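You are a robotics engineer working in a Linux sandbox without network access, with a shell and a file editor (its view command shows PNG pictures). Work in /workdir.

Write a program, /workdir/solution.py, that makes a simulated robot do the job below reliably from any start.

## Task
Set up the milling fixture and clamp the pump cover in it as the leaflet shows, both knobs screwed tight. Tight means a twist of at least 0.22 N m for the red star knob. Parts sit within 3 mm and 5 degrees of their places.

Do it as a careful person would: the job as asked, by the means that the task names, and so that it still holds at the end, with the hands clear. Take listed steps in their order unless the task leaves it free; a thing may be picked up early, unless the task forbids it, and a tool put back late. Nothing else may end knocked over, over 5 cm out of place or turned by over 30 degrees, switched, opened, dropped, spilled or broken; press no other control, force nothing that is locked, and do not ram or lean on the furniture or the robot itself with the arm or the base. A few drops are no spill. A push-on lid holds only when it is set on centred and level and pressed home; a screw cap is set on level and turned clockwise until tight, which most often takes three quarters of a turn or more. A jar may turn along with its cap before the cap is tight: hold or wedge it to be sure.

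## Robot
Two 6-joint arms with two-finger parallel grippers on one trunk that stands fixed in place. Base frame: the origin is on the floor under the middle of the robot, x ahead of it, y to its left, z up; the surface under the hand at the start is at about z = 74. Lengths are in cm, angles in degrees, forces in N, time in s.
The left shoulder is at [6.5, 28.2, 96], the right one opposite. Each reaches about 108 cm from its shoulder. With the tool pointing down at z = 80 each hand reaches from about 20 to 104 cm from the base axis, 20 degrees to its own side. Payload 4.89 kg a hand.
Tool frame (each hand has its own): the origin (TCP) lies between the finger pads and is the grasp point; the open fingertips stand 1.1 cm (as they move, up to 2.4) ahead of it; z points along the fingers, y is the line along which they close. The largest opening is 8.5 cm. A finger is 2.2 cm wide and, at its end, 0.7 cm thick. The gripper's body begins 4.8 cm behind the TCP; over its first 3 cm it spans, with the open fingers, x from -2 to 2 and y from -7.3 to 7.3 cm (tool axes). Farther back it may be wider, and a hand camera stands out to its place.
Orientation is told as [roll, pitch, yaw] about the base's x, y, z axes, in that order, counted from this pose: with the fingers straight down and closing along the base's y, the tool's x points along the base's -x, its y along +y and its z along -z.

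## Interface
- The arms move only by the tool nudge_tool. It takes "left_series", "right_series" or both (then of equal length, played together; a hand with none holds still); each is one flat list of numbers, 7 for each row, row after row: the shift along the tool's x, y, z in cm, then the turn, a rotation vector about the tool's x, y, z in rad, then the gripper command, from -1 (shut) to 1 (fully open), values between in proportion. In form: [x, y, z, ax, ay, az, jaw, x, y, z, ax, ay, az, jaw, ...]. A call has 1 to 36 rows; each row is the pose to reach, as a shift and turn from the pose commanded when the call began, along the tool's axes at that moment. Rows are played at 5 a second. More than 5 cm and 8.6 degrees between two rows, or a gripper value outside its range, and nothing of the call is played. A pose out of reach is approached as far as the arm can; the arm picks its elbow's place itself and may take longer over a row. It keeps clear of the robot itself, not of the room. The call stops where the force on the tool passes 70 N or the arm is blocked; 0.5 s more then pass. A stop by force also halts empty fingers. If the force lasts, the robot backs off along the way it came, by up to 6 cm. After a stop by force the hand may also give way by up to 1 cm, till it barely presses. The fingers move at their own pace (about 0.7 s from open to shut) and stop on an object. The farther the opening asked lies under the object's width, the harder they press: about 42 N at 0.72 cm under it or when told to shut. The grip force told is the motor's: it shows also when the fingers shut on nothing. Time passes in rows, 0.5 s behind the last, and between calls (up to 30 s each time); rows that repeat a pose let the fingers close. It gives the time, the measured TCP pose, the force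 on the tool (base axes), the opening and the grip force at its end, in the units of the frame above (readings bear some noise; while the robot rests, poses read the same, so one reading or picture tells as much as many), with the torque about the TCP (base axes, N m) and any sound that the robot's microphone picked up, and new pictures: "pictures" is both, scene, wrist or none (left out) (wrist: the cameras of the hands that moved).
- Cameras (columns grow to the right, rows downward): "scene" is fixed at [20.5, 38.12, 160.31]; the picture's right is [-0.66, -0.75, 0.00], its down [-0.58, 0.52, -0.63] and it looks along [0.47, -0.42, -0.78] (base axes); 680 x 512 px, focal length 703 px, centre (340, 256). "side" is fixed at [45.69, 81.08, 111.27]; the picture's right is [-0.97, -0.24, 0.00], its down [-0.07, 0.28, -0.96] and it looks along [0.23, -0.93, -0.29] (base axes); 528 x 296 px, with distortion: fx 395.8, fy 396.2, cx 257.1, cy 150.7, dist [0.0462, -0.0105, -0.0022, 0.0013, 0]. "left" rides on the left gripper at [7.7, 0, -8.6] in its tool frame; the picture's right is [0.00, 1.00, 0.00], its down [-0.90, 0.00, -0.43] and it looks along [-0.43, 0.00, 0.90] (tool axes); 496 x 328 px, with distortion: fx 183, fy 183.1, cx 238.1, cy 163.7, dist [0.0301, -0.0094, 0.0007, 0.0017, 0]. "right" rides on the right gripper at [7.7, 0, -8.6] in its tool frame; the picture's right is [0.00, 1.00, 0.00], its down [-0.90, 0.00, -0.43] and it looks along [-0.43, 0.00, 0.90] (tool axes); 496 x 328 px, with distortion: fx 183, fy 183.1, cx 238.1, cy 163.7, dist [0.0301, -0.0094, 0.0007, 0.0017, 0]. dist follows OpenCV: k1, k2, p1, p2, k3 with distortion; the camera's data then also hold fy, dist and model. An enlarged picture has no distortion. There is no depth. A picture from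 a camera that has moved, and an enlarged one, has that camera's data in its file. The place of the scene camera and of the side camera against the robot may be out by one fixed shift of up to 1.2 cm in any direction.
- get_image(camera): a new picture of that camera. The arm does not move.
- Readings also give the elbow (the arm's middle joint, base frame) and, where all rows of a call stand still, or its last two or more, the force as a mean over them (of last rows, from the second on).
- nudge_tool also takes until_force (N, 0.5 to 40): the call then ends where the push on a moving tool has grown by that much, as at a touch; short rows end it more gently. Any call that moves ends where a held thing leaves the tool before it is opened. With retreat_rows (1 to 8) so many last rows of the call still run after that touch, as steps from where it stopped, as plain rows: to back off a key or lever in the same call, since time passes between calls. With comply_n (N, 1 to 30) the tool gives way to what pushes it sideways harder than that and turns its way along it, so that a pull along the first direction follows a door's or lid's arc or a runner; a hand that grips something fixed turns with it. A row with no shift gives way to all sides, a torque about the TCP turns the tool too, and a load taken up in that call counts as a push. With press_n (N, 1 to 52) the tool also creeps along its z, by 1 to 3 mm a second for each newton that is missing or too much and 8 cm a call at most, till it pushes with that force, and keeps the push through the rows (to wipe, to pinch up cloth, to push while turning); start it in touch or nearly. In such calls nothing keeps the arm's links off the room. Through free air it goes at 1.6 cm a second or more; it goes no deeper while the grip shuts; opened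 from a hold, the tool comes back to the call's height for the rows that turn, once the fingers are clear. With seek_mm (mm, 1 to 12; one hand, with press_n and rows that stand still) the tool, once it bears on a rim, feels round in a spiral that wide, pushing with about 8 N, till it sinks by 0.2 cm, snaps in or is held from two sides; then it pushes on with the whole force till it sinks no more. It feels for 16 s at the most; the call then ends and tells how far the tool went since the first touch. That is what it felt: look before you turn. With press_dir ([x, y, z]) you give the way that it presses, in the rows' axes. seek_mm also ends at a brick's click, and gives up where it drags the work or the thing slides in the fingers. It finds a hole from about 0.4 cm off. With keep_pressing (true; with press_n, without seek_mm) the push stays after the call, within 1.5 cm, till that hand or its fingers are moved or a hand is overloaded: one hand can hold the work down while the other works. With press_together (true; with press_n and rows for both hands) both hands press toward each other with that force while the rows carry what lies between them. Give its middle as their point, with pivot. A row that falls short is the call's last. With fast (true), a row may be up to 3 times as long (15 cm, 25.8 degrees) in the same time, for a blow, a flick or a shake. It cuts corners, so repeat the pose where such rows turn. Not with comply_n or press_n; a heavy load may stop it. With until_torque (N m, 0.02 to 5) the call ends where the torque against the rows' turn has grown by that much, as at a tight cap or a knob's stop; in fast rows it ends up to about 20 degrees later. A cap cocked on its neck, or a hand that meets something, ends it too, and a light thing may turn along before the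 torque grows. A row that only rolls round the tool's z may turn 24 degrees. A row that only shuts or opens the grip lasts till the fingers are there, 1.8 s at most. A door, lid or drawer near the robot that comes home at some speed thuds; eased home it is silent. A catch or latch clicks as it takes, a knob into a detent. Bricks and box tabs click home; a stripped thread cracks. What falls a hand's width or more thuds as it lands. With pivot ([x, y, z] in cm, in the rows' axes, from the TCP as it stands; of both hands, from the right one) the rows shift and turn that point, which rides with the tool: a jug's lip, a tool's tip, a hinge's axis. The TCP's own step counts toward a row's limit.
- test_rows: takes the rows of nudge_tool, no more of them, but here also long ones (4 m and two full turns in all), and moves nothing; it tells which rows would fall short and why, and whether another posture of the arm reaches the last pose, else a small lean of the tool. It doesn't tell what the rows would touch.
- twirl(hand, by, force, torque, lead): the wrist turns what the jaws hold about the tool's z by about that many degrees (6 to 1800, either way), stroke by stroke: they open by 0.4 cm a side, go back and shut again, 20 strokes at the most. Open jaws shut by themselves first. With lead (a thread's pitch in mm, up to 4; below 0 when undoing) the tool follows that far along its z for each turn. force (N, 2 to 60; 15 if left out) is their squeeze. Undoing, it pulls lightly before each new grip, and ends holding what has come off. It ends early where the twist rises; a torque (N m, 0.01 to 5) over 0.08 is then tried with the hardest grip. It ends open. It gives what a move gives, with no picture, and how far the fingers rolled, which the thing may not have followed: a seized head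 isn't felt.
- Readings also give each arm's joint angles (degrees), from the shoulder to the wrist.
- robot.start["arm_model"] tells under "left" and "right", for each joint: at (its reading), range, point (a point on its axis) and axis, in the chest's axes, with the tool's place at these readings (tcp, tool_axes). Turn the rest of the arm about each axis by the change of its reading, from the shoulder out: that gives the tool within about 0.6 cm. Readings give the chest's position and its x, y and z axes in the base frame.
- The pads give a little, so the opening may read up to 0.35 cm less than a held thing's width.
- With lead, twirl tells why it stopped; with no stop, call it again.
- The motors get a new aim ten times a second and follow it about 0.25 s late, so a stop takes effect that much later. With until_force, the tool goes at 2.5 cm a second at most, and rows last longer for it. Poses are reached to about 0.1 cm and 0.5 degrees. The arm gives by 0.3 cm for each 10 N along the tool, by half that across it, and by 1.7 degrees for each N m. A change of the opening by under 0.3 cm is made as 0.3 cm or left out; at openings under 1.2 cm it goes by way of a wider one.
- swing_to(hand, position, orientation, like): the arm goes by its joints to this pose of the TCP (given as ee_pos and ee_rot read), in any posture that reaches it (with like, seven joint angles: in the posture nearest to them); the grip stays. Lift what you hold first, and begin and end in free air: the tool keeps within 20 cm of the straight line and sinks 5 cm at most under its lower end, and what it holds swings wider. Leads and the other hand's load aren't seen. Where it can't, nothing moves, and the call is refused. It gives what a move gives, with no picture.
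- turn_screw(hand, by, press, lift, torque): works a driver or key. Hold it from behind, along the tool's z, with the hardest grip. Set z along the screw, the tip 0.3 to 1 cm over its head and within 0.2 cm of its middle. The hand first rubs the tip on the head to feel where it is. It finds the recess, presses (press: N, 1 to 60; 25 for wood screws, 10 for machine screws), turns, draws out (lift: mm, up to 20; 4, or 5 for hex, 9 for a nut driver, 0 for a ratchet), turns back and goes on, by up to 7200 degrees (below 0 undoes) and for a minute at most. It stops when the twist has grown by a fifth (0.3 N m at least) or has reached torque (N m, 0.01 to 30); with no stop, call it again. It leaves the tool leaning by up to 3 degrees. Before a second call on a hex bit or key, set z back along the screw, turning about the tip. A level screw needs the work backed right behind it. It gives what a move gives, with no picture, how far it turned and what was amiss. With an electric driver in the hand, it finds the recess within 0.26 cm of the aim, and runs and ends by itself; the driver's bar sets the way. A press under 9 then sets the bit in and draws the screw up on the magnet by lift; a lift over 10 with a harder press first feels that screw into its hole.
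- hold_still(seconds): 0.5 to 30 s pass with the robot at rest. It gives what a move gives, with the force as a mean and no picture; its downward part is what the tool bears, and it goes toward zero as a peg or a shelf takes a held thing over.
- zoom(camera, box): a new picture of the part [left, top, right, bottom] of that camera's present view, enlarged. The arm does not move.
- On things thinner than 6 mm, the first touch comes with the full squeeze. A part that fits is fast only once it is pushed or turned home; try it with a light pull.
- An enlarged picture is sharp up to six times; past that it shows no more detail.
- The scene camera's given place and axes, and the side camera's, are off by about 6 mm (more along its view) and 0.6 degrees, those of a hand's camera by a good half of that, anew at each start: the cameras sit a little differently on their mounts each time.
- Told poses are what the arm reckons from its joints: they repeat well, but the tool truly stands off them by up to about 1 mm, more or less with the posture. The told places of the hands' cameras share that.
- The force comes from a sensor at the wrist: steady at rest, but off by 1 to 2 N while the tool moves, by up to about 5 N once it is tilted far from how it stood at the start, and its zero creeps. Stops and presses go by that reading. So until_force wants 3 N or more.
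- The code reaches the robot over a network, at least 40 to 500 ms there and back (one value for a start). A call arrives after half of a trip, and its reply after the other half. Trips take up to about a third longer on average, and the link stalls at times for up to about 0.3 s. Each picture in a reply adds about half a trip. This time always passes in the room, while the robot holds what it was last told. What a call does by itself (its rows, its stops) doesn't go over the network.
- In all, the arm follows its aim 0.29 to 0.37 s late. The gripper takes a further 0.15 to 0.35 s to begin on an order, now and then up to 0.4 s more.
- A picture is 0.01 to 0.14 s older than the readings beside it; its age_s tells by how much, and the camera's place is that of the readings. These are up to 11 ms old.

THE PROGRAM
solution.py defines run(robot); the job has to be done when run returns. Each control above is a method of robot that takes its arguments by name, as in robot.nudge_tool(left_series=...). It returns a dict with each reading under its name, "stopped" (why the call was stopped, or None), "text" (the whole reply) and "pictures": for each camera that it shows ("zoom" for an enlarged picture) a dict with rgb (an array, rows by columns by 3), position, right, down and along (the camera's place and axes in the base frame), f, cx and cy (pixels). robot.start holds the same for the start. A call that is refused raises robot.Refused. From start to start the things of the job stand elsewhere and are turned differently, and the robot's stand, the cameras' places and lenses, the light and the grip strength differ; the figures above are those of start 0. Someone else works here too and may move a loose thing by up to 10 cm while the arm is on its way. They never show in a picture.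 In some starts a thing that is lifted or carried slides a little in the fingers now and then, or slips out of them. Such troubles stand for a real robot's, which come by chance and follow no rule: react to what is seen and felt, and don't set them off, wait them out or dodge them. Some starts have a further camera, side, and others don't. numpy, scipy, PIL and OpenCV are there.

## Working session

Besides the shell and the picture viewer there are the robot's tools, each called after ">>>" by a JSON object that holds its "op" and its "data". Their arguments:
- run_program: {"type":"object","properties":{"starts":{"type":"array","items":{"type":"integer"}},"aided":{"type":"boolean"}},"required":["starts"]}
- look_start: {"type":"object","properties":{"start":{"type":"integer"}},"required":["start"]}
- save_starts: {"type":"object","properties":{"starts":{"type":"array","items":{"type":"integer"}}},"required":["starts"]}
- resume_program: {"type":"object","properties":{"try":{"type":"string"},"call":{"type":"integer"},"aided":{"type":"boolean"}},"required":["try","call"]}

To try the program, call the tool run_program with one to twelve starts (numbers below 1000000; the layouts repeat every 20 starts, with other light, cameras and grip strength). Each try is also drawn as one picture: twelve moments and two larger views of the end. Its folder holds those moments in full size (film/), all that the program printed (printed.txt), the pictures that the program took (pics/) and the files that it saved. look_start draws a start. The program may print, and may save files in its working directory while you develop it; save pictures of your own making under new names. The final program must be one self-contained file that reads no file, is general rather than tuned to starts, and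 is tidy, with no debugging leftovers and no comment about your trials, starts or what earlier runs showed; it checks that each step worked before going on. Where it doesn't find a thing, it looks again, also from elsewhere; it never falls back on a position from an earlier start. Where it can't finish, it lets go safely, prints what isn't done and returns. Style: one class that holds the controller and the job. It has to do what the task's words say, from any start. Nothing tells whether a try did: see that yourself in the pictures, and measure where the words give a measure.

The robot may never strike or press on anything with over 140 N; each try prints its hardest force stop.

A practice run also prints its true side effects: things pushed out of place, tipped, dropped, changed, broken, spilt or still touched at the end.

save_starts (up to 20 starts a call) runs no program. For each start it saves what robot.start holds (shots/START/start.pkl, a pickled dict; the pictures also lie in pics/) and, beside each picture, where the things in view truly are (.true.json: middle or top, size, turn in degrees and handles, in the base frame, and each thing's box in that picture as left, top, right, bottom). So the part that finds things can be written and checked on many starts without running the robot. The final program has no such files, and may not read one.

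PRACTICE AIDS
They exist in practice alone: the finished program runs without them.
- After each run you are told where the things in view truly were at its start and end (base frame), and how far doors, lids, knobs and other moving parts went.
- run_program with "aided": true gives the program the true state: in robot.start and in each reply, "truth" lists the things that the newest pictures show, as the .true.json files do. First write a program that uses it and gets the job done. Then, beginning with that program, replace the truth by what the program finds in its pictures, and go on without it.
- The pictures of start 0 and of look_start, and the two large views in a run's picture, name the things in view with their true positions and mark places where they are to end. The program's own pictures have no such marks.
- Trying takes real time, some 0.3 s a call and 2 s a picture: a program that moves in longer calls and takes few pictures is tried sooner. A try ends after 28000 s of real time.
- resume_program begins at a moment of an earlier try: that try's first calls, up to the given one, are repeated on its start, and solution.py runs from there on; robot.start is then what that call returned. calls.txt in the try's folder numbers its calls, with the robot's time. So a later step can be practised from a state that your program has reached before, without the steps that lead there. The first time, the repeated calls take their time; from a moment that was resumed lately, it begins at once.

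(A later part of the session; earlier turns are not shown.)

```bash
cd /workdir; ls; wc -l src/*.py; cat src/e_room.py
```

```text
__pycache__
dev
pics
runs
shots
snaps
solution.py
src
start0
   67 src/a_head.py
  135 src/b_shapes.py
  109 src/c_fit.py
  229 src/d_find.py
  230 src/e_room.py
  829 src/f_job.py
 1599 total
# ---------------------------------------------------------------- the hand and the room round it

HANDS = {"left": 1, "right": -1}
SHOULDERS = {hand: np.array([6.0, 42.0 * side, 96.0]) for hand, side in HANDS.items()}
ARM_LENGTH, WRIST_OFFSET, WRIST_LINK, HAND_LENGTH = 81.2, 13.3, 10.0, 24.2
DOWN = np.diag([-1.0, 1.0, -1.0, 1.0])
HAND_BOXES = np.array([(-2, 2, -7.3, 7.3, -9.9, -4.3), (-5.3, 3.8, -3.8, 3.8, -20, -8.2),
                       (3.8, 8.7, -1.4, 1.4, -11.6, -8.2), (8.7, 9.7, -1.4, 1.4, -11.6, -9.2)])
MAP_CORNER, MAP_CELL, MAP_SIZE = np.array([10.0, -85.0]), 0.2, (600, 850)
MAP_GRID = np.stack(np.meshgrid(*map(np.arange, MAP_SIZE), indexing="ij"), -1) * MAP_CELL + MAP_CORNER
GAPS = (0.15, 0.4, 0.8, 1.5)
STEEPEST = 55


def tool_pose(position, angles):
    """The tool's pose from its position and its roll, pitch and yaw."""
    return frame(Rotation.from_euler("xyz", angles, degrees=True).as_matrix(), position) @ DOWN


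def bearing(hand, position):
    """The direction in which the arm stretches to this place; the wrist's range lies evenly about it."""
    x, y = position[:2] - SHOULDERS[hand][:2]
    return math.degrees(math.atan2(y, x) + HANDS[hand] * math.asin(min(WRIST_OFFSET / math.hypot(x, y), 1)))


def wrist_of(hand, tool):
    """The wrist's outer and inner end, and the level directions along and across the arm."""
    outer = apply(tool, (0, 0, -HAND_LENGTH))
    along, across = turn("z", bearing(hand, outer))[:3, :2].T
    return outer, outer + WRIST_LINK * unit(np.cross(across, tool[:3, 2])), along, across


def overreach(hand, tool):
    """How far the pose lies beyond the arm's reach; below 0, how much there is to spare."""
    _, inner, along, _ = wrist_of(hand, tool)
    arm = inner - SHOULDERS[hand]
    return arm @ along - math.sqrt(ARM_LENGTH ** 2 - arm[2] ** 2)


def drawn_in(hand, tool):
    """The pose, drawn toward the shoulder as far as it is out of reach."""
    return shift(*-wrist_of(hand, tool)[2] * max(overreach(hand, tool), 0)) @ tool


def tool_angles(hand, tool):
    """Roll, pitch and yaw, with the yaw in the wrist's range."""
    roll, pitch, yaw = Rotation.from_matrix((tool @ DOWN)[:3, :3]).as_euler("xyz", degrees=True)
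    middle = bearing(hand, tool[:3, 3])
    return np.array([roll, pitch, middle + wrap(yaw - middle)])


def wrist_turn(hand, tool):
    return abs(tool_angles(hand, tool)[2] - bearing(hand, tool[:3, 3]))


def lean_of(tool):
    return 180 - tilt_of(tool)


def line_of(hand, start, goal, stride):
    """Poses from the start to the goal, a row apart."""
    a, b = (np.r_[pose[:3, 3], tool_angles(hand, pose)] for pose in (start, goal))
    count = math.ceil(max(np.linalg.norm((b - a)[:3]) / stride, np.abs(b - a)[3:].sum() / 8, 1))
    return [tool_pose(between[:3], between[3:]) for between in np.linspace(a, b, count + 1)[1:]]


def fingertip(opening):
    """How far the fingertips stand ahead of the TCP."""
    return float(np.interp(opening, (0, 1.8, 2.4, 3.5, 5, 6, 8.5), (2.38, 2.42, 2.38, 2.28, 2.05, 1.87, 1.08)))


def finger_boxes(opening):
    """Rows of (x0, x1, y0, y1, z0, z1) in the tool's frame: tip, finger and knuckle, of each side."""
    y, z = opening / 2, fingertip(opening)
    side = np.array([(-1.1, 1.1, y, y + 0.7, z - 0.65, z), (-1.1, 1.1, y, y + 1.35, z - 4.2, z - 0.65),
                     (-1.45, 1.45, y + 0.1, y + 3.4, -4.8, z - 4.0)])
    return np.r_[side, side[:, [0, 1, 3, 2, 4, 5]] * (1, 1, -1, -1, 1, 1)]


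def box_points(box, spacing):
    """Points all over the faces of a box."""
    bounds = np.reshape(box, (3, 2))
    grid = np.meshgrid(*[np.linspace(a, b, math.ceil((b - a) / spacing) + 1) for a, b in bounds])
    points = np.stack(grid, -1).reshape(-1, 3)
    return points[(points[:, :, None] == bounds).any((1, 2))]


@functools.lru_cache(maxsize=None)
def gripper_points(opening):
    return np.concatenate([box_points(box, 0.55) for box in finger_boxes(opening)]
                          + [box_points(box, 1.0) for box in HAND_BOXES])


def arm_points(hand, tool, opening):
    """Points on the gripper and the wrist; all but the fingers' are lowered, for a margin."""
    local = gripper_points(round(opening, 1))
    gripper = apply(tool, local) - np.outer(local[:, 2] < -2.5, (0, 0, 0.5))
    outer, inner, _, across = wrist_of(hand, tool)
    middles = np.array([outer, *[inner + HANDS[hand] * across * WRIST_OFFSET * share for share in (0, 0.5, 1)]])
    return np.r_[gripper, (middles[:, None] + np.r_[circle(6, -3, count=24), circle(3, -6, count=12)]).reshape(-1, 3)]


def cells(points):
    index = np.round((points[..., :2] - MAP_CORNER) / MAP_CELL).astype(int)
    return np.clip(index[..., 0], 0, MAP_SIZE[0] - 1), np.clip(index[..., 1], 0, MAP_SIZE[1] - 1)


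def height_map(ground, things):
    """The ground with each (kind, pose) on it; a solid counts up to its top all over its footprint."""
    heights = ground.copy()
    solids = [apply(pose, corners) for kind, pose in things for corners in kind.solids]
    for corners in sorted(solids, key=lambda c: c[:, 2].max()):
        footprint = cv2.convexHull(np.stack(cells(corners)[::-1], 1).astype(np.int32))
        cv2.fillConvexPoly(heights, footprint, float(corners[:, 2].max()))
    return np.maximum(heights, ground)


def mapped(view, mask, z):
    """The cells of the map that show in the mask at the height z."""
    pixels = project(view, np.dstack([MAP_GRID, np.full(MAP_SIZE, z)])).astype(np.float32)
    return cv2.remap(mask.astype(np.uint8), pixels, None, cv2.INTER_NEAREST) > 0


def widened(heights, gap):
    size = 2 * math.ceil(gap / MAP_CELL) + 1
    return cv2.dilate(heights, cv2.getStructuringElement(cv2.MORPH_ELLIPSE, (size, size)))


def clearance(room, points):
    """The widest of GAPS that the points keep sideways from all that reaches their height, or 0."""
    index = cells(points)
    return max((gap for gap in GAPS if (points[:, 2] - room[gap][index]).min() > 0.06), default=0)


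# ---------------------------------------------------------------- grips

def make_grip(kind, hold, width, pitch, cost, purpose, roll=0.0):
    """hold: the part's pose in the tool's frame. pitch, roll: the tool's, for setting the part down.

    purpose: to "fit" the part straight away, to "turn" it toward upright, or just to "move" it.
    """
    return SimpleNamespace(kind=kind, hold=hold, width=width, pitch=pitch, roll=roll, cost=cost, purpose=purpose)


def hold_on(kind, spin, lean, inset, aside=0.0, along=0.0):
    """A part's pose in the tool's frame. The fingers close square to its z, leaning about that line."""
    x, z = kind.grip
    return inverse(shift(x + along, 0, z) @ turn("z", spin) @ turn("y", lean) @ DOWN
                   @ shift(-aside, 0, inset - fingertip(kind.width)))


def level_spin(kind, pose):
    """For a round thing, the spin at which the fingers close along a level line."""
    return 0 if kind.period else math.degrees(math.atan2(pose[2, 1], pose[2, 0]))


def laid_down(grip):
    """The tool's pose that brings the part down to the origin, or as near as the hand lets it."""
    tool = tool_pose(0, (grip.roll, grip.pitch, 0))
    local = np.concatenate([gripper_points(round(grip.width + spare, 1)) for spare in (0, 1)])
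    hand = (apply(tool, local)[:, 2] - 0.8 * (local[:, 2] < -2.5)).min() - 0.12
    part = apply(tool @ grip.hold, grip.kind.corners)[:, 2].min()
    return shift(*-apply(tool @ grip.hold, grip.kind.centre)[:2], -min(part, hand)) @ tool


def fitting_grips(kind, pose):
    spins = {0: range(0, 360, 15), 72: range(18, 378, 36), 360: (0, 180)}[kind.period]
    places = (0, 1.2, -1.2, 2.2) if kind.period == 360 else (0,)
    for spin, along, less, lean in itertools.product(spins, places, (0, 0.2), (0, 12, -12)):
        if tilt_of(pose) < 35 and kind.inset - less > 0.2 and (lean == 0 or kind.grip[1] > 1):
            hold = hold_on(kind, spin + level_spin(kind, pose), lean, kind.inset - less - abs(lean) / 50, 0, along)
            yield make_grip(kind, hold, kind.width, lean, 0.2 * abs(along) + 2 * less + abs(lean) / 20, "fit")


def turning_grips(kind, pose):
    """Grips in which the wrist can stand a fallen part up, or bring an upturned one half the way."""
    spins = {0: range(0, 360, 30), 72: range(0, 360, 18), 360: (0, 180)}[kind.period]
    for spin, lean in itertools.product(np.add(spins, level_spin(kind, pose)), range(-180, 180, 5)):
        tool = pose @ turn("z", spin) @ turn("y", lean) @ DOWN
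        halfway = tilt_of(pose) > 100 and abs(lean) > STEEPEST
        pitch = min((wrap(lean - 90), wrap(lean + 90)), key=abs) if halfway else lean
        if tilt_of(pose) < 10 or abs(tool[2, 1]) > 0.25 or max(lean_of(tool), abs(pitch)) > STEEPEST + 1:
            continue
        for inset, aside in itertools.product((0.3, 0.55, 0.8), (0, 0.6, -0.6)):
            cost = 2 + 2 * halfway + 0.6 * (0.8 - inset) + 0.2 * abs(aside) + 3 * abs(tool[2, 1])
            grip = make_grip(kind, hold_on(kind, spin, lean, inset, aside), kind.width, pitch, cost, "turn")
            laid = laid_down(grip) @ grip.hold
            may_sink = 0.6 * (kind.period < 360) if halfway else 1.2 * (kind.height < 2)
            nose_down = kind is STRAP and laid[2, 0] > 0.5
            if apply(laid, kind.corners)[:, 2].min() < may_sink + 0.01 and not nose_down:
                yield grip


def moving_grips(kind, pose):
    """Grips on any two opposite sides of a part, to lift it out of a tight place, or to tip it off its long edge."""
    points, middle = apply(pose, kind.points), apply(pose, kind.centre)
    low, high = points[:, 2].min() + 0.2, points[:, 2].max() - 0.6
    if kind.period < 360 and abs(pose[2, 2]) > 0.98:
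        yaws = range(0, 180, 15)
    else:
        axes = pose[:3, :3].T if kind.period == 360 else [pose[:3, 2], unit(np.cross(pose[:3, 2], (0, 0, 1)))]
        yaws = [math.degrees(math.atan2(-axis[0], axis[1])) for axis in axes if abs(axis[2]) < 0.2]
    tips = {max(z, low) for z in (low, middle[2] - 0.5, high - 0.6, high)}
    for yaw, flip, pitch, tip in itertools.product(yaws, (0, 180), (0, 20, -20), tips):
        for aside in np.linspace(-1, 1, 2 * int(kind.radius / 0.4) + 3) * (kind.radius + 0.1):
            between = tool_pose((*middle[:2], tip), (0, pitch, yaw + flip)) @ shift(aside, 0, 0)
            x, y, z = apply(inverse(between), points).T
            firm, near = (y[(np.abs(x) < 1.1 + margin) & (z < margin)] for margin in (-0.35, 0.25))
            if len(firm) > 5 and z.min() > -6 and 0.7 < np.ptp(firm) < 7.5 and np.ptp(near) < np.ptp(firm) + 0.15:
                tool = between @ shift(0, (firm.min() + firm.max()) / 2, -fingertip(np.ptp(firm)))
                hold = inverse(tool) @ pose
                roll = 40 * hold[1, 2] if kind.period == 360 and pitch == 0 else 0
                cost = 5 + 0.3 * abs(aside) + 0.5 / np.ptp(firm) + 0.3 * abs(tip - middle[2] + 0.6) - abs(roll) / 20
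                yield make_grip(kind, hold, float(np.ptp(firm)), pitch, cost, "move", roll)


def pressing_poses(kind, pose):
    """Poses in which the shut fingertips bear on a part from above, the highest and most central first."""
    points, middle, found = apply(pose, kind.points), apply(pose, kind.centre), []
    offsets = np.linspace(-0.8, 0.8, 9) * kind.radius
    for pitch, yaw, dx, dy in itertools.product((0, 25, -25), range(0, 360, 30), offsets, offsets):
        tool = tool_pose(middle + (dx, dy, 0), (0, pitch, yaw))
        x, y, z = apply(inverse(tool), points).T
        firm, near = (z[(np.abs(x) < 1.1 + margin) & (np.abs(y) < 0.7 + margin)] for margin in (-0.35, 0.15))
        if len(firm) > 3 and firm.min() < near.min() + 0.2:
            tool = tool @ shift(0, 0, near.min() - fingertip(0))
            found.append((near.min() + 0.4 * math.hypot(dx, dy) + abs(pitch) / 10, tool))
    return [tool for _, tool in sorted(found, key=lambda pair: pair[0])]
```

```bash
cd /workdir; cat src/a_head.py src/b_shapes.py
```

```text
"""Set up the milling fixture and clamp the pump cover in it, as the leaflet shows.

Lengths are in cm, angles in degrees, forces in N. Poses are 4 x 4 matrices. A part's frame has its
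origin in the middle of its foot and z up; the plate's frame has its origin in the middle of its top,
x along the row of holes and y away from the red stripe.
"""
import collections
import contextlib
import functools
import itertools
import math
from types import SimpleNamespace

import cv2
import numpy as np
from scipy.ndimage import gaussian_filter1d, maximum_filter1d
from scipy.optimize import least_squares
from scipy.spatial import ConvexHull
from scipy.spatial.transform import Rotation


# ---------------------------------------------------------------- poses

def frame(rotation, position):
    pose = np.eye(4)
    pose[:3, :3], pose[:3, 3] = rotation, position
    return pose


def shift(x, y, z):
    return frame(np.eye(3), (x, y, z))


def turn(axis, degrees):
    return frame(Rotation.from_euler(axis, degrees, degrees=True).as_matrix(), 0)


def apply(pose, points):
    return np.asarray(points, float) @ pose[:3, :3].T + pose[:3, 3]


def inverse(pose):
    return frame(pose[:3, :3].T, -pose[:3, :3].T @ pose[:3, 3])


def twisted(pose, twist, pivot=(0, 0, 0)):
    """The pose shifted by twist[:3] and turned about the pivot by the rotation vector twist[3:] (rad)."""
    rotation = Rotation.from_rotvec(twist[3:]).as_matrix()
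    return frame(rotation, twist[:3] + pivot - rotation @ pivot) @ pose


def unit(vectors):
    return vectors / (np.linalg.norm(vectors, axis=-1, keepdims=True) + 1e-12)


def wrap(angle, period=360):
    return (angle + period / 2) % period - period / 2


def tilt_of(pose):
    return math.degrees(math.acos(np.clip(pose[2, 2], -1, 1)))


def yaw_of(pose):
    return math.degrees(math.atan2(pose[1, 0], pose[0, 0]))


# ---------------------------------------------------------------- shapes of the things

def circle(radius, z, x=0.0, y=0.0, lobes=0.0, count=40):
    angle = np.arange(count) * 2 * np.pi / count
    radius = radius - lobes * np.cos(5 * angle)
    return np.c_[x + radius * np.cos(angle), y + radius * np.sin(angle), np.full(count, z)]


def oblong(x0, x1, y0, y1, z):
    return np.array([[x0, y0, z], [x1, y0, z], [x1, y1, z], [x0, y1, z]], float)


def turned(*profile):
    return np.array([circle(radius, z) for z, radius in profile])


def block(x0, x1, y0, y1, z0, z1):
    return np.array([oblong(x0, x1, y0, y1, z0), oblong(x0, x1, y0, y1, z1)])


def solid_edges(rings):
    """Rows of (start, end, normal of one face, normal of the other, is it a crease) of stacked rings."""
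    after = np.roll(rings, -1, axis=1)
    walls = unit(np.cross(after[1:] - rings[:-1], rings[1:] - after[:-1]))
    cap = np.tile([0.0, 0.0, 1.0], (1, rings.shape[1], 1))
    groups = ((rings, after, np.concatenate([-cap, walls]), np.concatenate([walls, cap])),
              (rings[:-1], rings[1:], np.roll(walls, 1, axis=1), walls))
    edges = np.concatenate([np.concatenate(group, -1).reshape(-1, 12) for group in groups])
    crease = ((edges[:, 6:9] * edges[:, 9:]).sum(1) < 0.5) | (edges[:, 11] > 0.999)
    return np.c_[edges, crease]


def mark_edges(ring):
    """The same rows for a line drawn on the top face or, at z = 0, on the bottom face."""
    normal = np.tile([0, 0, -1 if ring[0, 2] == 0 else 1], (len(ring), 1))
    return np.c_[ring, np.roll(ring, -1, axis=0), normal, normal, np.ones(len(ring))]


def shape(name, colour, solids, marks=(), rests=(), period=360, spacing=0.25, **more):
    """A thing made of convex solids, with its edges cut into short pieces.

    rests: the turns that bring it into the other poses in which it may lie or lean.
    period: the turn about its z after which it looks the same; 0 for a round thing.
    area: the least and the most that it shows of its colour from above (cm2).
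    width, grip, inset: how wide it is between the fingers, where (x, z) they take it, and how far
    their tips go past that place.
    """
    groups = [solid_edges(rings) for rings in solids] + [mark_edges(ring) for ring in marks]
    edges = np.concatenate(groups)
    owner = np.concatenate([np.full(len(group), k if k < len(solids) else -1) for k, group in enumerate(groups)])
    run = edges[:, 3:6] - edges[:, :3]
    length = np.linalg.norm(run, axis=1)
    pieces = np.ceil(length / spacing).astype(int)
    index = np.repeat(np.arange(len(edges)), pieces)
    along = np.concatenate([(np.arange(n) + 0.5) / n for n in pieces])
    corners = [rings.reshape(-1, 3) for rings in solids]
    every = np.concatenate(corners)
    centre = np.array([0, 0, (every[:, 2].min() + every[:, 2].max()) / 2])
    return SimpleNamespace(
        name=name, colour=colour, period=period, rests=[np.eye(4), *rests], solids=corners, corners=every,
        centre=centre, radius=np.linalg.norm(every - centre, axis=1).max(), height=every[:, 2].max(),
        planes=[np.unique(ConvexHull(c).equations.round(4), axis=0) for c in corners],
        points=edges[index, :3] + run[index] * along[:, None], runs=(run / pieces[:, None])[index],
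        faces=edges[index, 6:12].reshape(-1, 2, 3), crease=edges[index, 12] > 0, owner=owner[index], **more)


def tilts(axis, *angles):
    return [turn(axis, angle) for angle in angles]


def slot(z):
    ring = circle(0.475, z)
    ring[:, 0] += -0.42 + 0.19 * np.sign(ring[:, 0])
    return ring


SPIGOT = turned((0, 0.4), (0.1, 0.5), (1.4, 0.5))
COLLAR = turned((1.4, 1.0), (2.52, 1.0), (2.6, 0.92))
PAD = shape("rest pad", "black", [SPIGOT, turned((1.4, 1.2), (2.92, 1.2), (3.0, 1.12))],
            rests=tilts("y", 62, 90, 180), period=0, area=(2.3, 18), width=2.4, grip=(0, 2.2), inset=0.62)
POST = shape("heel post", "grey", [SPIGOT, turned((1.4, 0.9), (4.5, 0.9), (4.58, 0.82))],
             rests=tilts("y", 90, 180), period=0, area=(0.7, 18), width=1.8, grip=(0, 3.0), inset=1.2)
LARGE_PIN = shape("large pin", "yellow", [SPIGOT, COLLAR, turned((2.6, 0.6), (4.1, 0.6), (4.6, 0.38))],
                  rests=tilts("y", 69, 90, 105), period=0, area=(1, 15), width=2.0, grip=(0, 2.0), inset=0.45)
SMALL_PIN = shape("small pin", "blue", [SPIGOT, COLLAR, turned((2.6, 0.4), (4.1, 0.4), (4.6, 0.18))],
                  rests=tilts("y", 69, 90, 111), period=0, area=(1, 15), width=2.0, grip=(0, 2.0), inset=0.45)
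WASHER = shape("washer", "yellow", [turned((0, 1.09), (0.06, 1.15), (0.72, 1.15), (0.78, 1.09))],
               [circle(0.52, 0), circle(0.52, 0.78)], rests=tilts("y", 90), period=0,
               area=(1, 15), width=2.3, grip=(0, 0.4), inset=0.27)
STAR = np.array([circle(1.69 * k, z, lobes=0.195 * k, count=60) for z, k in ((1.2, 1), (2.18, 1), (2.36, 0.9))])
KNOB = shape("star knob", "red", [turned((0, 0.85), (1.2, 0.95)), STAR],
             [circle(0.43, 0), circle(0.43, 2.36), circle(0.55, 2.36)], rests=tilts("y", 58, 90, 180), period=72,
             area=(2.5, 30), width=3.45, grip=(0, 1.75), inset=0.95)
BEVELLED = np.array([oblong(x, 3.73, -1.18, 1.18, z) for x, z in ((-3.73, 0), (-3.73, 0.5), (-2.2, 1.2))])
STRAP = shape("strap", "black", [BEVELLED], [slot(0), slot(1.2)], rests=tilts("x", 180, 90, -90) + tilts("y", 90),
              area=(2.3, 50), width=2.4, grip=(-0.4, 0.6), inset=0.42)
COVER_HOLES = [(0.61, -2.0, -0.8), (0.415, 2.2, 0.9), (0.75, 0.1, 0),
               *[(0.235, x, y) for x in (-5.75, 5.75) for y in (-1.78, 1.78)]]
COVER = shape("pump cover", "grey", [block(-6.5, 6.5, -2.5, 2.5, 0, 1.6)],
              [circle(r, z, x, y, count=20) for r, x, y in COVER_HOLES for z in (0, 1.6)],
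              rests=tilts("x", 180, 90, -90, 25, -25, 48, -48) + tilts("y", 90, -90), spacing=0.35,
              area=(20, 110), width=5.0, grip=(0, 0.8), inset=0.6)
STAND = shape("pin stand", "grey", [block(-7, 7, -4.6, 4.6, 0, 2.1)], period=180, spacing=0.35, area=(70, 250))
LUMP = shape("unknown thing", "grey", [turned((0, 1.8), (4.0, 1.8))], period=0)
KINDS = (STAND, COVER, STRAP, KNOB, PAD, POST, WASHER, LARGE_PIN, SMALL_PIN)

PLATE_HEIGHT, STUD_HEIGHT, STUD = 3.4, 6.05, 8.6
BUSHES = [(-11.8, 0), (-5.4, 0), (-2.0, -0.8), (2.2, 0.9), (5.4, 0), (11.8, 0)]
STRIPE = oblong(-13.6, 13.6, -5.85, -5.3, 1e-3)
BUSH_ROW = shape("bushes", "black", [turned((0, 0.75), (1e-3, 0.75)) + (x, y, 0) for x, y in BUSHES])
PLATE = shape("plate", "grey", [block(-14.2, 14.2, -6.2, 6.2, 0, 1e-3)],
              [STRIPE, *[circle(0.75, 1e-3, x, y) for x, y in BUSHES]], spacing=0.35)
FIXTURE = shape("fixture", "black",
                [block(-15.9, 15.9, -7.5, 7.5, -PLATE_HEIGHT, -2.2), block(-14.2, 14.2, -6.2, 6.2, -2.2, 0),
                 *[block(x - 0.4, x + 0.4, -0.4, 0.4, 0, STUD_HEIGHT) for x in (-STUD, STUD)],
                 *[block(x - 0.5, x + 0.5, y - 0.5, y + 0.5, -2.2, -1.7) for x in (-15.1, 15.1) for y in (-5.2, 5.2)]])


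def step(kind, x, y, z, lead_in, yaw=0):
    """A part's seat on the plate, and how far above it the part meets its hole, pins or stud."""
    return SimpleNamespace(kind=kind, seat=shift(x, y, z) @ turn("z", yaw), lead_in=lead_in,
                           name=f"{kind.name} ({'middle' if x == 0 else 'left' if x < 0 else 'right'})")


LEAFLET = (
    step(PAD, *BUSHES[1], -1.4, 1.4), step(PAD, *BUSHES[4], -1.4, 1.4),
    step(LARGE_PIN, *BUSHES[2], -1.4, 1.4), step(SMALL_PIN, *BUSHES[3], -1.4, 1.4),
    step(COVER, 0, 0, 1.6, 1.6),
    step(POST, *BUSHES[0], -1.4, 1.4), step(POST, *BUSHES[5], -1.4, 1.4),
    step(STRAP, -STUD - 0.4, 0, 3.2, 2.85, 180), step(STRAP, STUD + 0.4, 0, 3.2, 2.85),
    step(WASHER, -STUD, 0, 4.4, 1.65), step(WASHER, STUD, 0, 4.4, 1.65),
    step(KNOB, -STUD, 0, 5.2, 0.85), step(KNOB, STUD, 0, 5.2, 0.85),
)
```

```bash
cd /workdir; sed -n 1,420p src/f_job.py
```

```text
# ---------------------------------------------------------------- the controller and the job

class FixtureJob:
    """Works through the leaflet with one hand at a time. A try that goes wrong raises RuntimeError."""

    TRIES = 20
    TIGHT = 0.42
    PITCH = 0.125

    def __init__(self, robot):
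        self.robot, self.state = robot, robot.start
        pictures = robot.start["pictures"]
        self.lens = {hand: pictures[hand] for hand in HANDS}
        self.hue = {hand: table_hue(pictures[hand]["rgb"]) for hand in HANDS}
        self.mounts = {hand: [inverse(self.tool(hand)) @ self.told_camera(pictures[hand])] for hand in HANDS}
        self.mount_error = {hand: np.eye(4) for hand in HANDS}
        self.aim = {hand: self.tool(hand) for hand in HANDS}
        self.readings = {hand: 1 for hand in HANDS}
        self.opening = {hand: 8.5 for hand in HANDS}
        self.hand = "left"
        self.held = None
        self.last_seen = None
        self.table = 74.0
        self.plates = {}
        self.green = np.zeros(MAP_SIZE, bool)
        self.ground = np.full(MAP_SIZE, self.table, np.float32)
        self.clutter = np.zeros(MAP_SIZE, bool)
        self.loose = []
        self.fitted = {}
        self.misses = []

    # ------------------------------------------------------------ moving

    @property
    def plate(self):
        """The plate's pose as the working arm reckons it."""
        return self.plates.get(self.hand, next(iter(self.plates.values())))

    def reading(self, name):
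        return np.array(self.state[f"{self.hand}_{name}"], float)

    def width(self):
        return float(self.reading("gripper_width"))

    def tool(self, hand=None):
        hand = hand or self.hand
        return tool_pose(self.state[f"{hand}_ee_pos"], self.state[f"{hand}_ee_rot"])

    def series(self, poses):
        """The poses as rows for the working hand."""
        rows, before = [], np.zeros(3)
        for pose in poses:
            change = inverse(self.aim[self.hand]) @ pose
            vector = Rotation.from_matrix(change[:3, :3]).as_rotvec()
            before = min(vector, vector - 2 * np.pi * unit(vector), key=lambda v: np.linalg.norm(v - before))
            rows += [*change[:3, 3], *before, self.opening[self.hand] / 4.25 - 1]
        return {f"{self.hand}_series": [float(value) for value in rows]}

    def play(self, poses, settle=2, **stops):
        """Go through the poses; tells whether one of the stops ended the move."""
        poses = [*poses, *[poses[-1]] * settle]
        for first in range(0, len(poses), 36):
            rows = poses[first:first + 36]
            self.state = self.robot.nudge_tool(**self.series(rows), **stops)
            stopped = self.state["stopped"]
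            miss = self.follow_aim(rows[-1], bool(stopped) or "press_n" in stops)
            if self.held and ("left the tool" in (stopped or "") or self.width() < self.held.width - 0.6):
                lost, self.held, self.last_seen = self.held.kind, None, self.tool()[:3, 3]
                raise RuntimeError(f"the {lost.name} slipped out of the fingers")
            if not stops and (stopped or miss > 1.5):
                raise RuntimeError(f"the {self.hand} arm did not get through: {stopped}")
            if stopped:
                return True
        return False

    def follow_aim(self, goal, touched):
        """Keep track of the commanded pose, which rows count from; tells how far the tool is from the goal."""
        hand, reached = self.hand, self.tool()
        offset = np.r_[(reached - goal)[:3, 3], Rotation.from_matrix((reached @ inverse(goal))[:3, :3]).as_rotvec()]
        if touched or np.linalg.norm(offset[:3]) > 0.15 or np.linalg.norm(offset[3:]) > 0.015:
            self.aim[hand], self.readings[hand] = reached, 0 if touched else 1
        elif np.abs(goal - self.aim[hand]).max() > 0.3:
            self.readings[hand] = min(self.readings[hand] + 1, 6)
            self.aim[hand] = twisted(goal, offset / self.readings[hand], goal[:3, 3])
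        else:
            self.aim[hand] = goal
        return np.linalg.norm(offset[:3])

    def move(self, goal, stride=4.0, **more):
        return self.play(line_of(self.hand, self.aim[self.hand], drawn_in(self.hand, goal), stride), **more)

    def rise(self, by, stride=2.0, **more):
        return self.move(shift(0, 0, by) @ self.aim[self.hand], stride, **more)

    def fingers(self, opening):
        self.opening[self.hand] = opening
        self.play([self.aim[self.hand]], settle=1)

    def route(self, goal, room):
        """A way to the goal: straight up, across with the hand and its load clear of everything, and down."""
        start = self.aim[self.hand]
        opening, stride = (self.held.width, 2.0) if self.held else (self.opening[self.hand], 3.0)
        across = [drawn_in(self.hand, pose) for pose in (start, *line_of(self.hand, start, goal, stride))]
        levels = []
        for pose in across:
            points = arm_points(self.hand, pose, opening)
            if self.held:
                points = np.r_[points, apply(pose @ self.held.hold, self.held.kind.points)]
            below = np.maximum(room[GAPS[-1]][cells(points)], self.table + 4)
            levels.append(pose[2, 3] + max((below + 1.3 - points[:, 2]).max(), 0))
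        levels = maximum_filter1d(levels, 5)
        levels = np.minimum(np.maximum.accumulate(levels), np.maximum.accumulate(levels[::-1])[::-1])
        corners = [drawn_in(self.hand, shift(0, 0, level - pose[2, 3]) @ pose) for level, pose in zip(levels, across)]
        corners = [start, corners[0], *corners, corners[-1], across[-1]]
        return [pose for a, b in zip(corners, corners[1:]) for pose in line_of(self.hand, a, b, 3.6)]

    def reaches(self, tool, spare=0.0):
        """Whether the hand can come down to this pose from above."""
        above = shift(0, 0, 8) @ tool
        if overreach(self.hand, above) > -spare:
            return False
        way = [drawn_in(self.hand, pose) for pose in line_of(self.hand, self.aim[self.hand], above, 10)[::-6]]
        return "fall short" not in self.robot.test_rows(**self.series([*way[::-1], tool]))["text"]

    def travel(self, goal):
        self.play(self.route(goal, self.room()))

    def park(self):
        self.opening[self.hand] = 8.5
        self.travel(tool_pose((min(self.plate[0, 3] - 12, 50), 46 * HANDS[self.hand], self.table + 30), (0, 0, 0)))

    def use(self, hand):
        if hand != self.hand:
            self.park()
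            self.hand = hand

    # ------------------------------------------------------------ seeing

    @staticmethod
    def told_camera(picture):
        return frame(np.stack([picture["right"], picture["down"], picture["along"]], 1), picture["position"])

    def mount(self):
        """The told pose of the working hand's camera in the tool's frame, as the mean of all readings."""
        poses = np.array(self.mounts[self.hand])
        return frame(Rotation.from_matrix(poses[:, :3, :3]).mean().as_matrix(), poses[:, :3, 3].mean(0))

    def fixed_things(self):
        if not self.plates:
            return []
        return [(FIXTURE, self.plate), *[(done.kind, self.plate @ done.seat) for done in self.fitted.values()]]

    def room(self, without=None):
        """Height maps of all that is known, each widened by one of GAPS."""
        things = self.fixed_things() + [(seen.kind, seen.pose) for seen in self.loose if seen is not without]
        heights = height_map(np.maximum(self.ground, self.table + 3 * self.clutter, dtype=np.float32), things)
        return {gap: widened(heights, gap) for gap in GAPS}

    def look(self, point=None, span=None):
        """A view from the working hand: all of it, or so many cm from top to bottom round a point."""
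        hand, lens = self.hand, self.lens[self.hand]
        size = np.array(lens["rgb"].shape[1::-1])
        box = (0, 0, *size)
        if point is not None:
            local = apply(inverse(self.tool() @ self.mount() @ self.mount_error[hand]), point)
            half = size / 2 * np.clip(span * lens["f"] / local[2] / size[1], 1 / 5, 1)
            middle = np.clip(lens["f"] * local[:2] / local[2] + (lens["cx"], lens["cy"]), half, size - half)
            box = (*middle - half, *middle + half)
        return self.view_of(self.robot.zoom(camera=hand, box=[int(round(edge)) for edge in box])["pictures"]["zoom"])

    def view_of(self, picture):
        hand, rgb, told = self.hand, picture["rgb"], self.told_camera(picture)
        self.hue[hand] = table_hue(rgb, self.hue[hand])
        self.mounts[hand].append(inverse(self.tool()) @ told)
        view = SimpleNamespace(image=np.sqrt(rgb.astype(np.float32) / 255 + 0.02), f=picture["f"],
                               centre=np.array([picture["cx"], picture["cy"]]), camera=told @ self.mount_error[hand],
                               tool=told @ inverse(self.mount()), colours=colour_maps(rgb, self.hue[hand]),
                               table=self.table)
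        boxes = [*finger_boxes(self.width()), HAND_BOXES[0]]
        gripper = [apply(view.tool, block(*box).reshape(-1, 3)) for box in boxes]
        view.fingers = grown(paint(view, gripper), view.f / (100 if hand in self.plates else 25))
        view.blockers = [ConvexHull(corners).equations for corners in gripper[:6]]
        view.blockers += [ConvexHull(apply(pose, corners) - (0, 0, 0.1)).equations
                          for kind, pose in self.fixed_things() * (hand in self.plates) if kind.period == 360
                          for corners in kind.solids[:4]]
        view.open = {colour: ~view.fingers for colour in view.colours}
        view.lines, view.backdrop = np.ones_like(view.fingers), np.zeros_like(view.fingers)
        return view

    def look_for_loose(self, point, span):
        """A view in which the colours and lines of the fixture and its fitted parts count for nothing."""
        view = self.look(point, span)
        margin = 0.3 * scale_at(view, self.plate[:3, 3])
        rule_out(view, FIXTURE, self.plate, ["grey"])
        rule_out(view, PLATE, self.plate, [])
        view.open["black"] &= ~view.backdrop | grown(silhouette(view, PLATE, self.plate), -margin)
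        view.open["red"] &= ~grown(paint(view, [apply(self.plate, STRIPE)]), margin)
        for kind, pose in self.fixed_things()[1:]:
            rule_out(view, kind, pose, [kind.colour, "grey", "black"])
        return view

    def platforms(self):
        """The loose things that are wide enough for a part to land on."""
        return [(seen.kind, seen.pose) for seen in self.loose if seen.kind.radius > 5]

    def levels_at(self, view, pixel):
        """The heights of the surfaces that a thing seen at this pixel may rest on."""
        heights = height_map(np.full(MAP_SIZE, self.table, np.float32), self.fixed_things() + self.platforms())
        below = {z: float(heights[cells(on_level(view, pixel, z))]) for z in self.table + np.arange(1, 10, 0.5)}
        return sorted({level for z, level in below.items() if 0 < z - level < 1.6})

    def identify(self, view, patch):
        """What a patch of the picture is: a sighting, or None. In a glare a flat washer looks white."""
        pixel = np.argwhere(patch).mean(0)[::-1]
        area = patch.sum() / scale_at(view, on_level(view, pixel, self.table + 2)) ** 2
        shown = {colour for colour, layer in view.colours.items() if layer[patch].mean() > 0.25}
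        found = []
        for kind in KINDS:
            if kind.area[0] < area < kind.area[1] and (kind.colour in shown or kind is WASHER and "grey" in shown):
                for level in [self.table] if kind is STAND else self.levels_at(view, pixel):
                    seen = recognise(view, kind, pixel, level, 1.2 + 0.25 * math.sqrt(area))
                    seen = leaning([view], seen) if 0.35 < seen.quality < 0.75 else seen
                    if kind.colour in shown or tilt_of(seen.pose) < 1:
                        found.append(seen)
            if found and best_of(found).quality > 0.8:
                break
        return best_of(found) if found else None

    def scan(self, view):
        """Bring the list of loose things up to date with what the view shows."""
        known, doubtful = [], []
        for seen in self.loose:
            if outline(view, seen.kind, seen.pose).share < 0.85:
                (doubtful if seen.kind is LUMP else known).append(seen)
            elif seen.kind is not LUMP:
                again = sighting([view], seen.kind, refine([view], seen.kind, seen.pose, FLAT))
                if again.quality > 0.68:
                    known.append(again)
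                elif view.colours["green"][silhouette(view, seen.kind, seen.pose)].mean() < 0.8:
                    doubtful.append(seen)
        for seen in known:
            rule_out_loose(view, seen)
        self.loose = known
        for seen in sorted(doubtful + self.new_things(view), key=lambda seen: -seen.quality):
            if all(np.linalg.norm((apply(other.pose, other.kind.points) - seen.middle)[:, :2], axis=1).min() > 1.3
                   for other in self.loose):
                self.loose.append(seen)

    def new_things(self, view):
        """Add the things that explain the view's coloured patches to the list; returns the patches left, as lumps."""
        scale = scale_at(view, on_level(view, np.array(view.fingers.shape[::-1]) / 2, self.table))
        border = grown(view.fingers, 2)
        border[[0, -1]] = border[:, [0, -1]] = True
        smooth = np.linalg.norm(edge_field(view.image), axis=2) < 0.5
        whole = np.ones_like(smooth)
        tried, left = [], []
        for colours, mask, least in ((["grey"], whole, 20), (["red"], whole, 0.7), (["blue"], whole, 0.7),
                                     (["yellow"], whole, 0.7), (["grey", "black"], whole, 0.7),
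                                     (["black"], whole, 0.7), (["grey"], whole, 0.7), (["grey"], smooth, 0.7)):
            while True:
                shown = mask & np.any([(view.colours[c] > 0.5) & view.open[c] for c in colours], axis=0)
                patch = largest_patch(grown(grown(shown, -0.15 * scale), 0.15 * scale))
                if patch.sum() < least * scale ** 2:
                    break
                around = grown(patch, 0.6 * scale) & ~grown(patch, 0.2 * scale)
                on_table = ((view.colours["green"] > 0.5) | view.backdrop)[around].mean() > 0.3
                fresh = all((patch & other).sum() < 0.8 * (patch | other).sum() for other in tried)
                tried.append(patch)
                seen = self.identify(view, patch) if fresh and on_table and not border[patch].any() else None
                if seen and seen.quality > 0.58:
                    self.loose.append(seen)
                    rule_out_loose(view, seen)
                    if silhouette(view, seen.kind, seen.pose)[patch].mean() > 0.1:
                        continue
                elif seen and seen.kind.radius < 5:
                    left.append((shift(*seen.middle[:2], self.table), around))
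                mask = mask & ~patch
        return [SimpleNamespace(kind=LUMP, pose=pose, quality=0, middle=apply(pose, LUMP.centre))
                for pose, around in left if not view.backdrop[around].any()]

    def note_table(self, view):
        self.green |= mapped(view, (view.colours["green"] > 0.7) & ~view.fingers, self.table)

    def note_clutter(self, view, spot):
        """Mark what shows round the spot besides the table and the known things."""
        margin = 0.3 * scale_at(view, spot)
        strange = grown(grown((view.colours["green"] < 0.2) & ~view.backdrop & ~view.fingers, -margin), margin)
        self.clutter = mapped(view, strange, self.table + 1) & (np.linalg.norm(MAP_GRID - spot[:2], axis=2) < 10)

    def map_ground(self):
        """Take all that covers a wide stretch of table behind the fixture for a slope like the leaflet's."""
        covered = grown(grown(~self.green[::5, ::5], -5), 5)
        covered[:int(self.plate[0, 3] + 10 - MAP_CORNER[0])] = False
        rise = np.zeros(covered.shape, np.float32)
        for row in range(1, len(rise)):
            rise[row] = covered[row] * np.minimum(maximum_filter1d(rise[row - 1], 3) + 1.5, 28)
        self.ground = self.table + np.kron(rise, np.ones((5, 5), np.float32))

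    # ------------------------------------------------------------ getting to know the room

    def find_fixture(self):
        """Find the plate from high up, then each camera's error and each arm's reckoning of the plate."""
        height, plate, overviews = self.table + 34, None, []
        for self.hand in HANDS:
            self.rise(max(height - self.tool()[2, 3], 0), settle=0)
        for x in (58, 46, 70):
            for self.hand, side in HANDS.items():
                self.move(tool_pose((x, 26 * side, height), (0, 0, 0)))
            for self.hand in HANDS:
                overviews.append(self.look())
                plate = stripe_in(overviews[-1], self.table + PLATE_HEIGHT) if plate is None else plate
            if plate is not None:
                break
        else:
            raise RuntimeError("the fixture is not in sight")
        for self.hand, side in HANDS.items():
            self.move(tool_pose((min(plate[0, 3] - 12, 50), 46 * side, self.table + 30), (0, 0, 0)), settle=0)
        for self.hand in HANDS:
            plate = self.calibrate(plate)
            self.table = plate[2, 3] - PLATE_HEIGHT
            self.ground[:] = self.table
            self.park()
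        self.last_seen = plate[:3, 3]
        for view in overviews:
            self.note_table(view)

    def calibrate(self, plate):
        """Look at the plate from several sides, for the camera's error and the plate's pose."""
        views = []
        for x, y, z, yaw, pitch in ((0, -3, 14, 90, 0), (-8, 0, 12, 180, 0), (7, 0, 12, 180, 0), (0, 0, 14, 90, 22),
                                    (8, 0, 12, 0, 0), (-7, 0, 12, 0, 0), (0, -6, 13, 90, -20)):
            self.move(plate @ tool_pose((x, y, z), (0, pitch, yaw)))
            view = self.look(apply(plate, (x / 2, 0, 0)), 20)
            pose = plate_in(view, plate, 3)
            if support(view, PLATE, pose) > 0.8:
                views.append((view, pose))
        if len(views) < 4:
            raise RuntimeError(f"the {self.hand} camera does not show the plate clearly")
        self.mount_error[self.hand], self.plates[self.hand], misfit = fit_camera(views, plate)
        if misfit > 0.8:
            raise RuntimeError(f"the {self.hand} camera's views of the plate do not agree")
        return self.plate

    def survey(self, yaw=0, height=30):
        """Look over the whole table, each hand on its side."""
        for hand in sorted(HANDS, key=lambda hand: hand != self.hand):
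            self.use(hand)
            self.opening[hand] = 8.5
            for x, y in ((0, 28), (-14, 42), (12, 38), (14, 13), (-14, 13)):
                spot = np.array([self.plate[0, 3] + x, y * HANDS[hand], self.table])
                self.travel(tool_pose(spot + (0, 0, height), (0, 0, yaw * HANDS[hand])))
                view = self.look_for_loose(spot, 1.3 * height)
                self.note_table(view)
                self.scan(view)
        self.map_ground()

    def look_over(self, point):
        """Hover over a point, with the hand of its side, and scan its surroundings."""
        self.use("left" if point[1] > 0 else "right")
        self.opening[self.hand] = 8.5
        spot = np.array([point[0], point[1], self.table])
        self.travel(tool_pose(spot + (0, 0, 19), (0, 0, 0)))
        view = self.look_for_loose(spot, 27)
        self.scan(view)
        self.note_clutter(view, spot)
        return view

    # ------------------------------------------------------------ finding a part

    def sightings(self, kind):
        return [seen for seen in self.loose if seen.kind is kind]

    def look_at(self, seen, side=None):
        """A close view of a loose thing, from where the hand is or from a side (a turn about the thing)."""
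        if side is not None:
            place = (*seen.middle[:2], max(self.table + 17, seen.middle[2] + 12))
            self.travel(tool_pose(place, (0, 0, bearing(self.hand, seen.middle) + side)) @ shift(3, 0, 0))
        view = self.look_for_loose(seen.middle, 2 * seen.kind.radius + 4)
        for other in self.loose:
            if other is not seen and other.quality > 0.72:
                rule_out_loose(view, other)
        return view

    def guesses(self, view, seen):
        """The ways in which a thing of this kind may rest about where it was seen, as far as one view tells."""
        pixel = project(view, seen.middle)
        return [sighting([view], seen.kind, refine([view], seen.kind, seen.pose, FLAT)),
                *[recognise(view, seen.kind, pixel, level, 1.5) for level in self.levels_at(view, pixel)]]

    def inspect(self, seen):
        """Look closely at a loose thing, from three sides unless it plainly stands on the table.

        Returns its new sighting, or None.
        """
        kind, views = seen.kind, [self.look_at(seen)]
        best = best_of(self.guesses(views[0], seen))
        if best.quality < 0.76 or tilt_of(best.pose) > 1 or abs(best.pose[2, 3] - self.table) > 0.25:
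            views += [self.look_at(seen, side) for side in (75, -75)]
            best = best_of(leaning([view, *[other for other in views if other is not view]],
                                   sighting(views, kind, refine(views, kind, guess.pose, FLAT)))
                           for view in views for guess in self.guesses(view, seen))
        self.loose = [other for other in self.loose if other is not seen]
        if best.quality < 0.5:
            return None
        self.loose.append(best)
        return best

    def comb(self, kind, platform, pose, station):
        """Look for a part by its edges alone, on a thing that may have its colour, from a station over that thing."""
        view, stride = self.look_over(apply(pose, station)), max(5.0, kind.radius)
        rows = [np.linspace(-half, half, 2 * math.ceil(2 * half / stride) + 1)[1::2]
                for half in platform.corners.max(0)[:2]]
        pixels = project(view, apply(pose, [(x, y, 1.5) for x, y in itertools.product(*rows)]))
        found = [recognise(view, kind, pixel, level, 0.7 * stride)
                 for pixel in pixels[within(view, pixels)] for level in self.levels_at(view, pixel)]
        found = [leaning([view], seen) for seen in sorted(found, key=lambda seen: -seen.quality)[:8]]
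        for seen in sorted(found, key=lambda seen: -seen.quality)[:3]:
            if seen.quality > 0.4:
                self.look_over(seen.middle)
                if self.inspect(seen):
```

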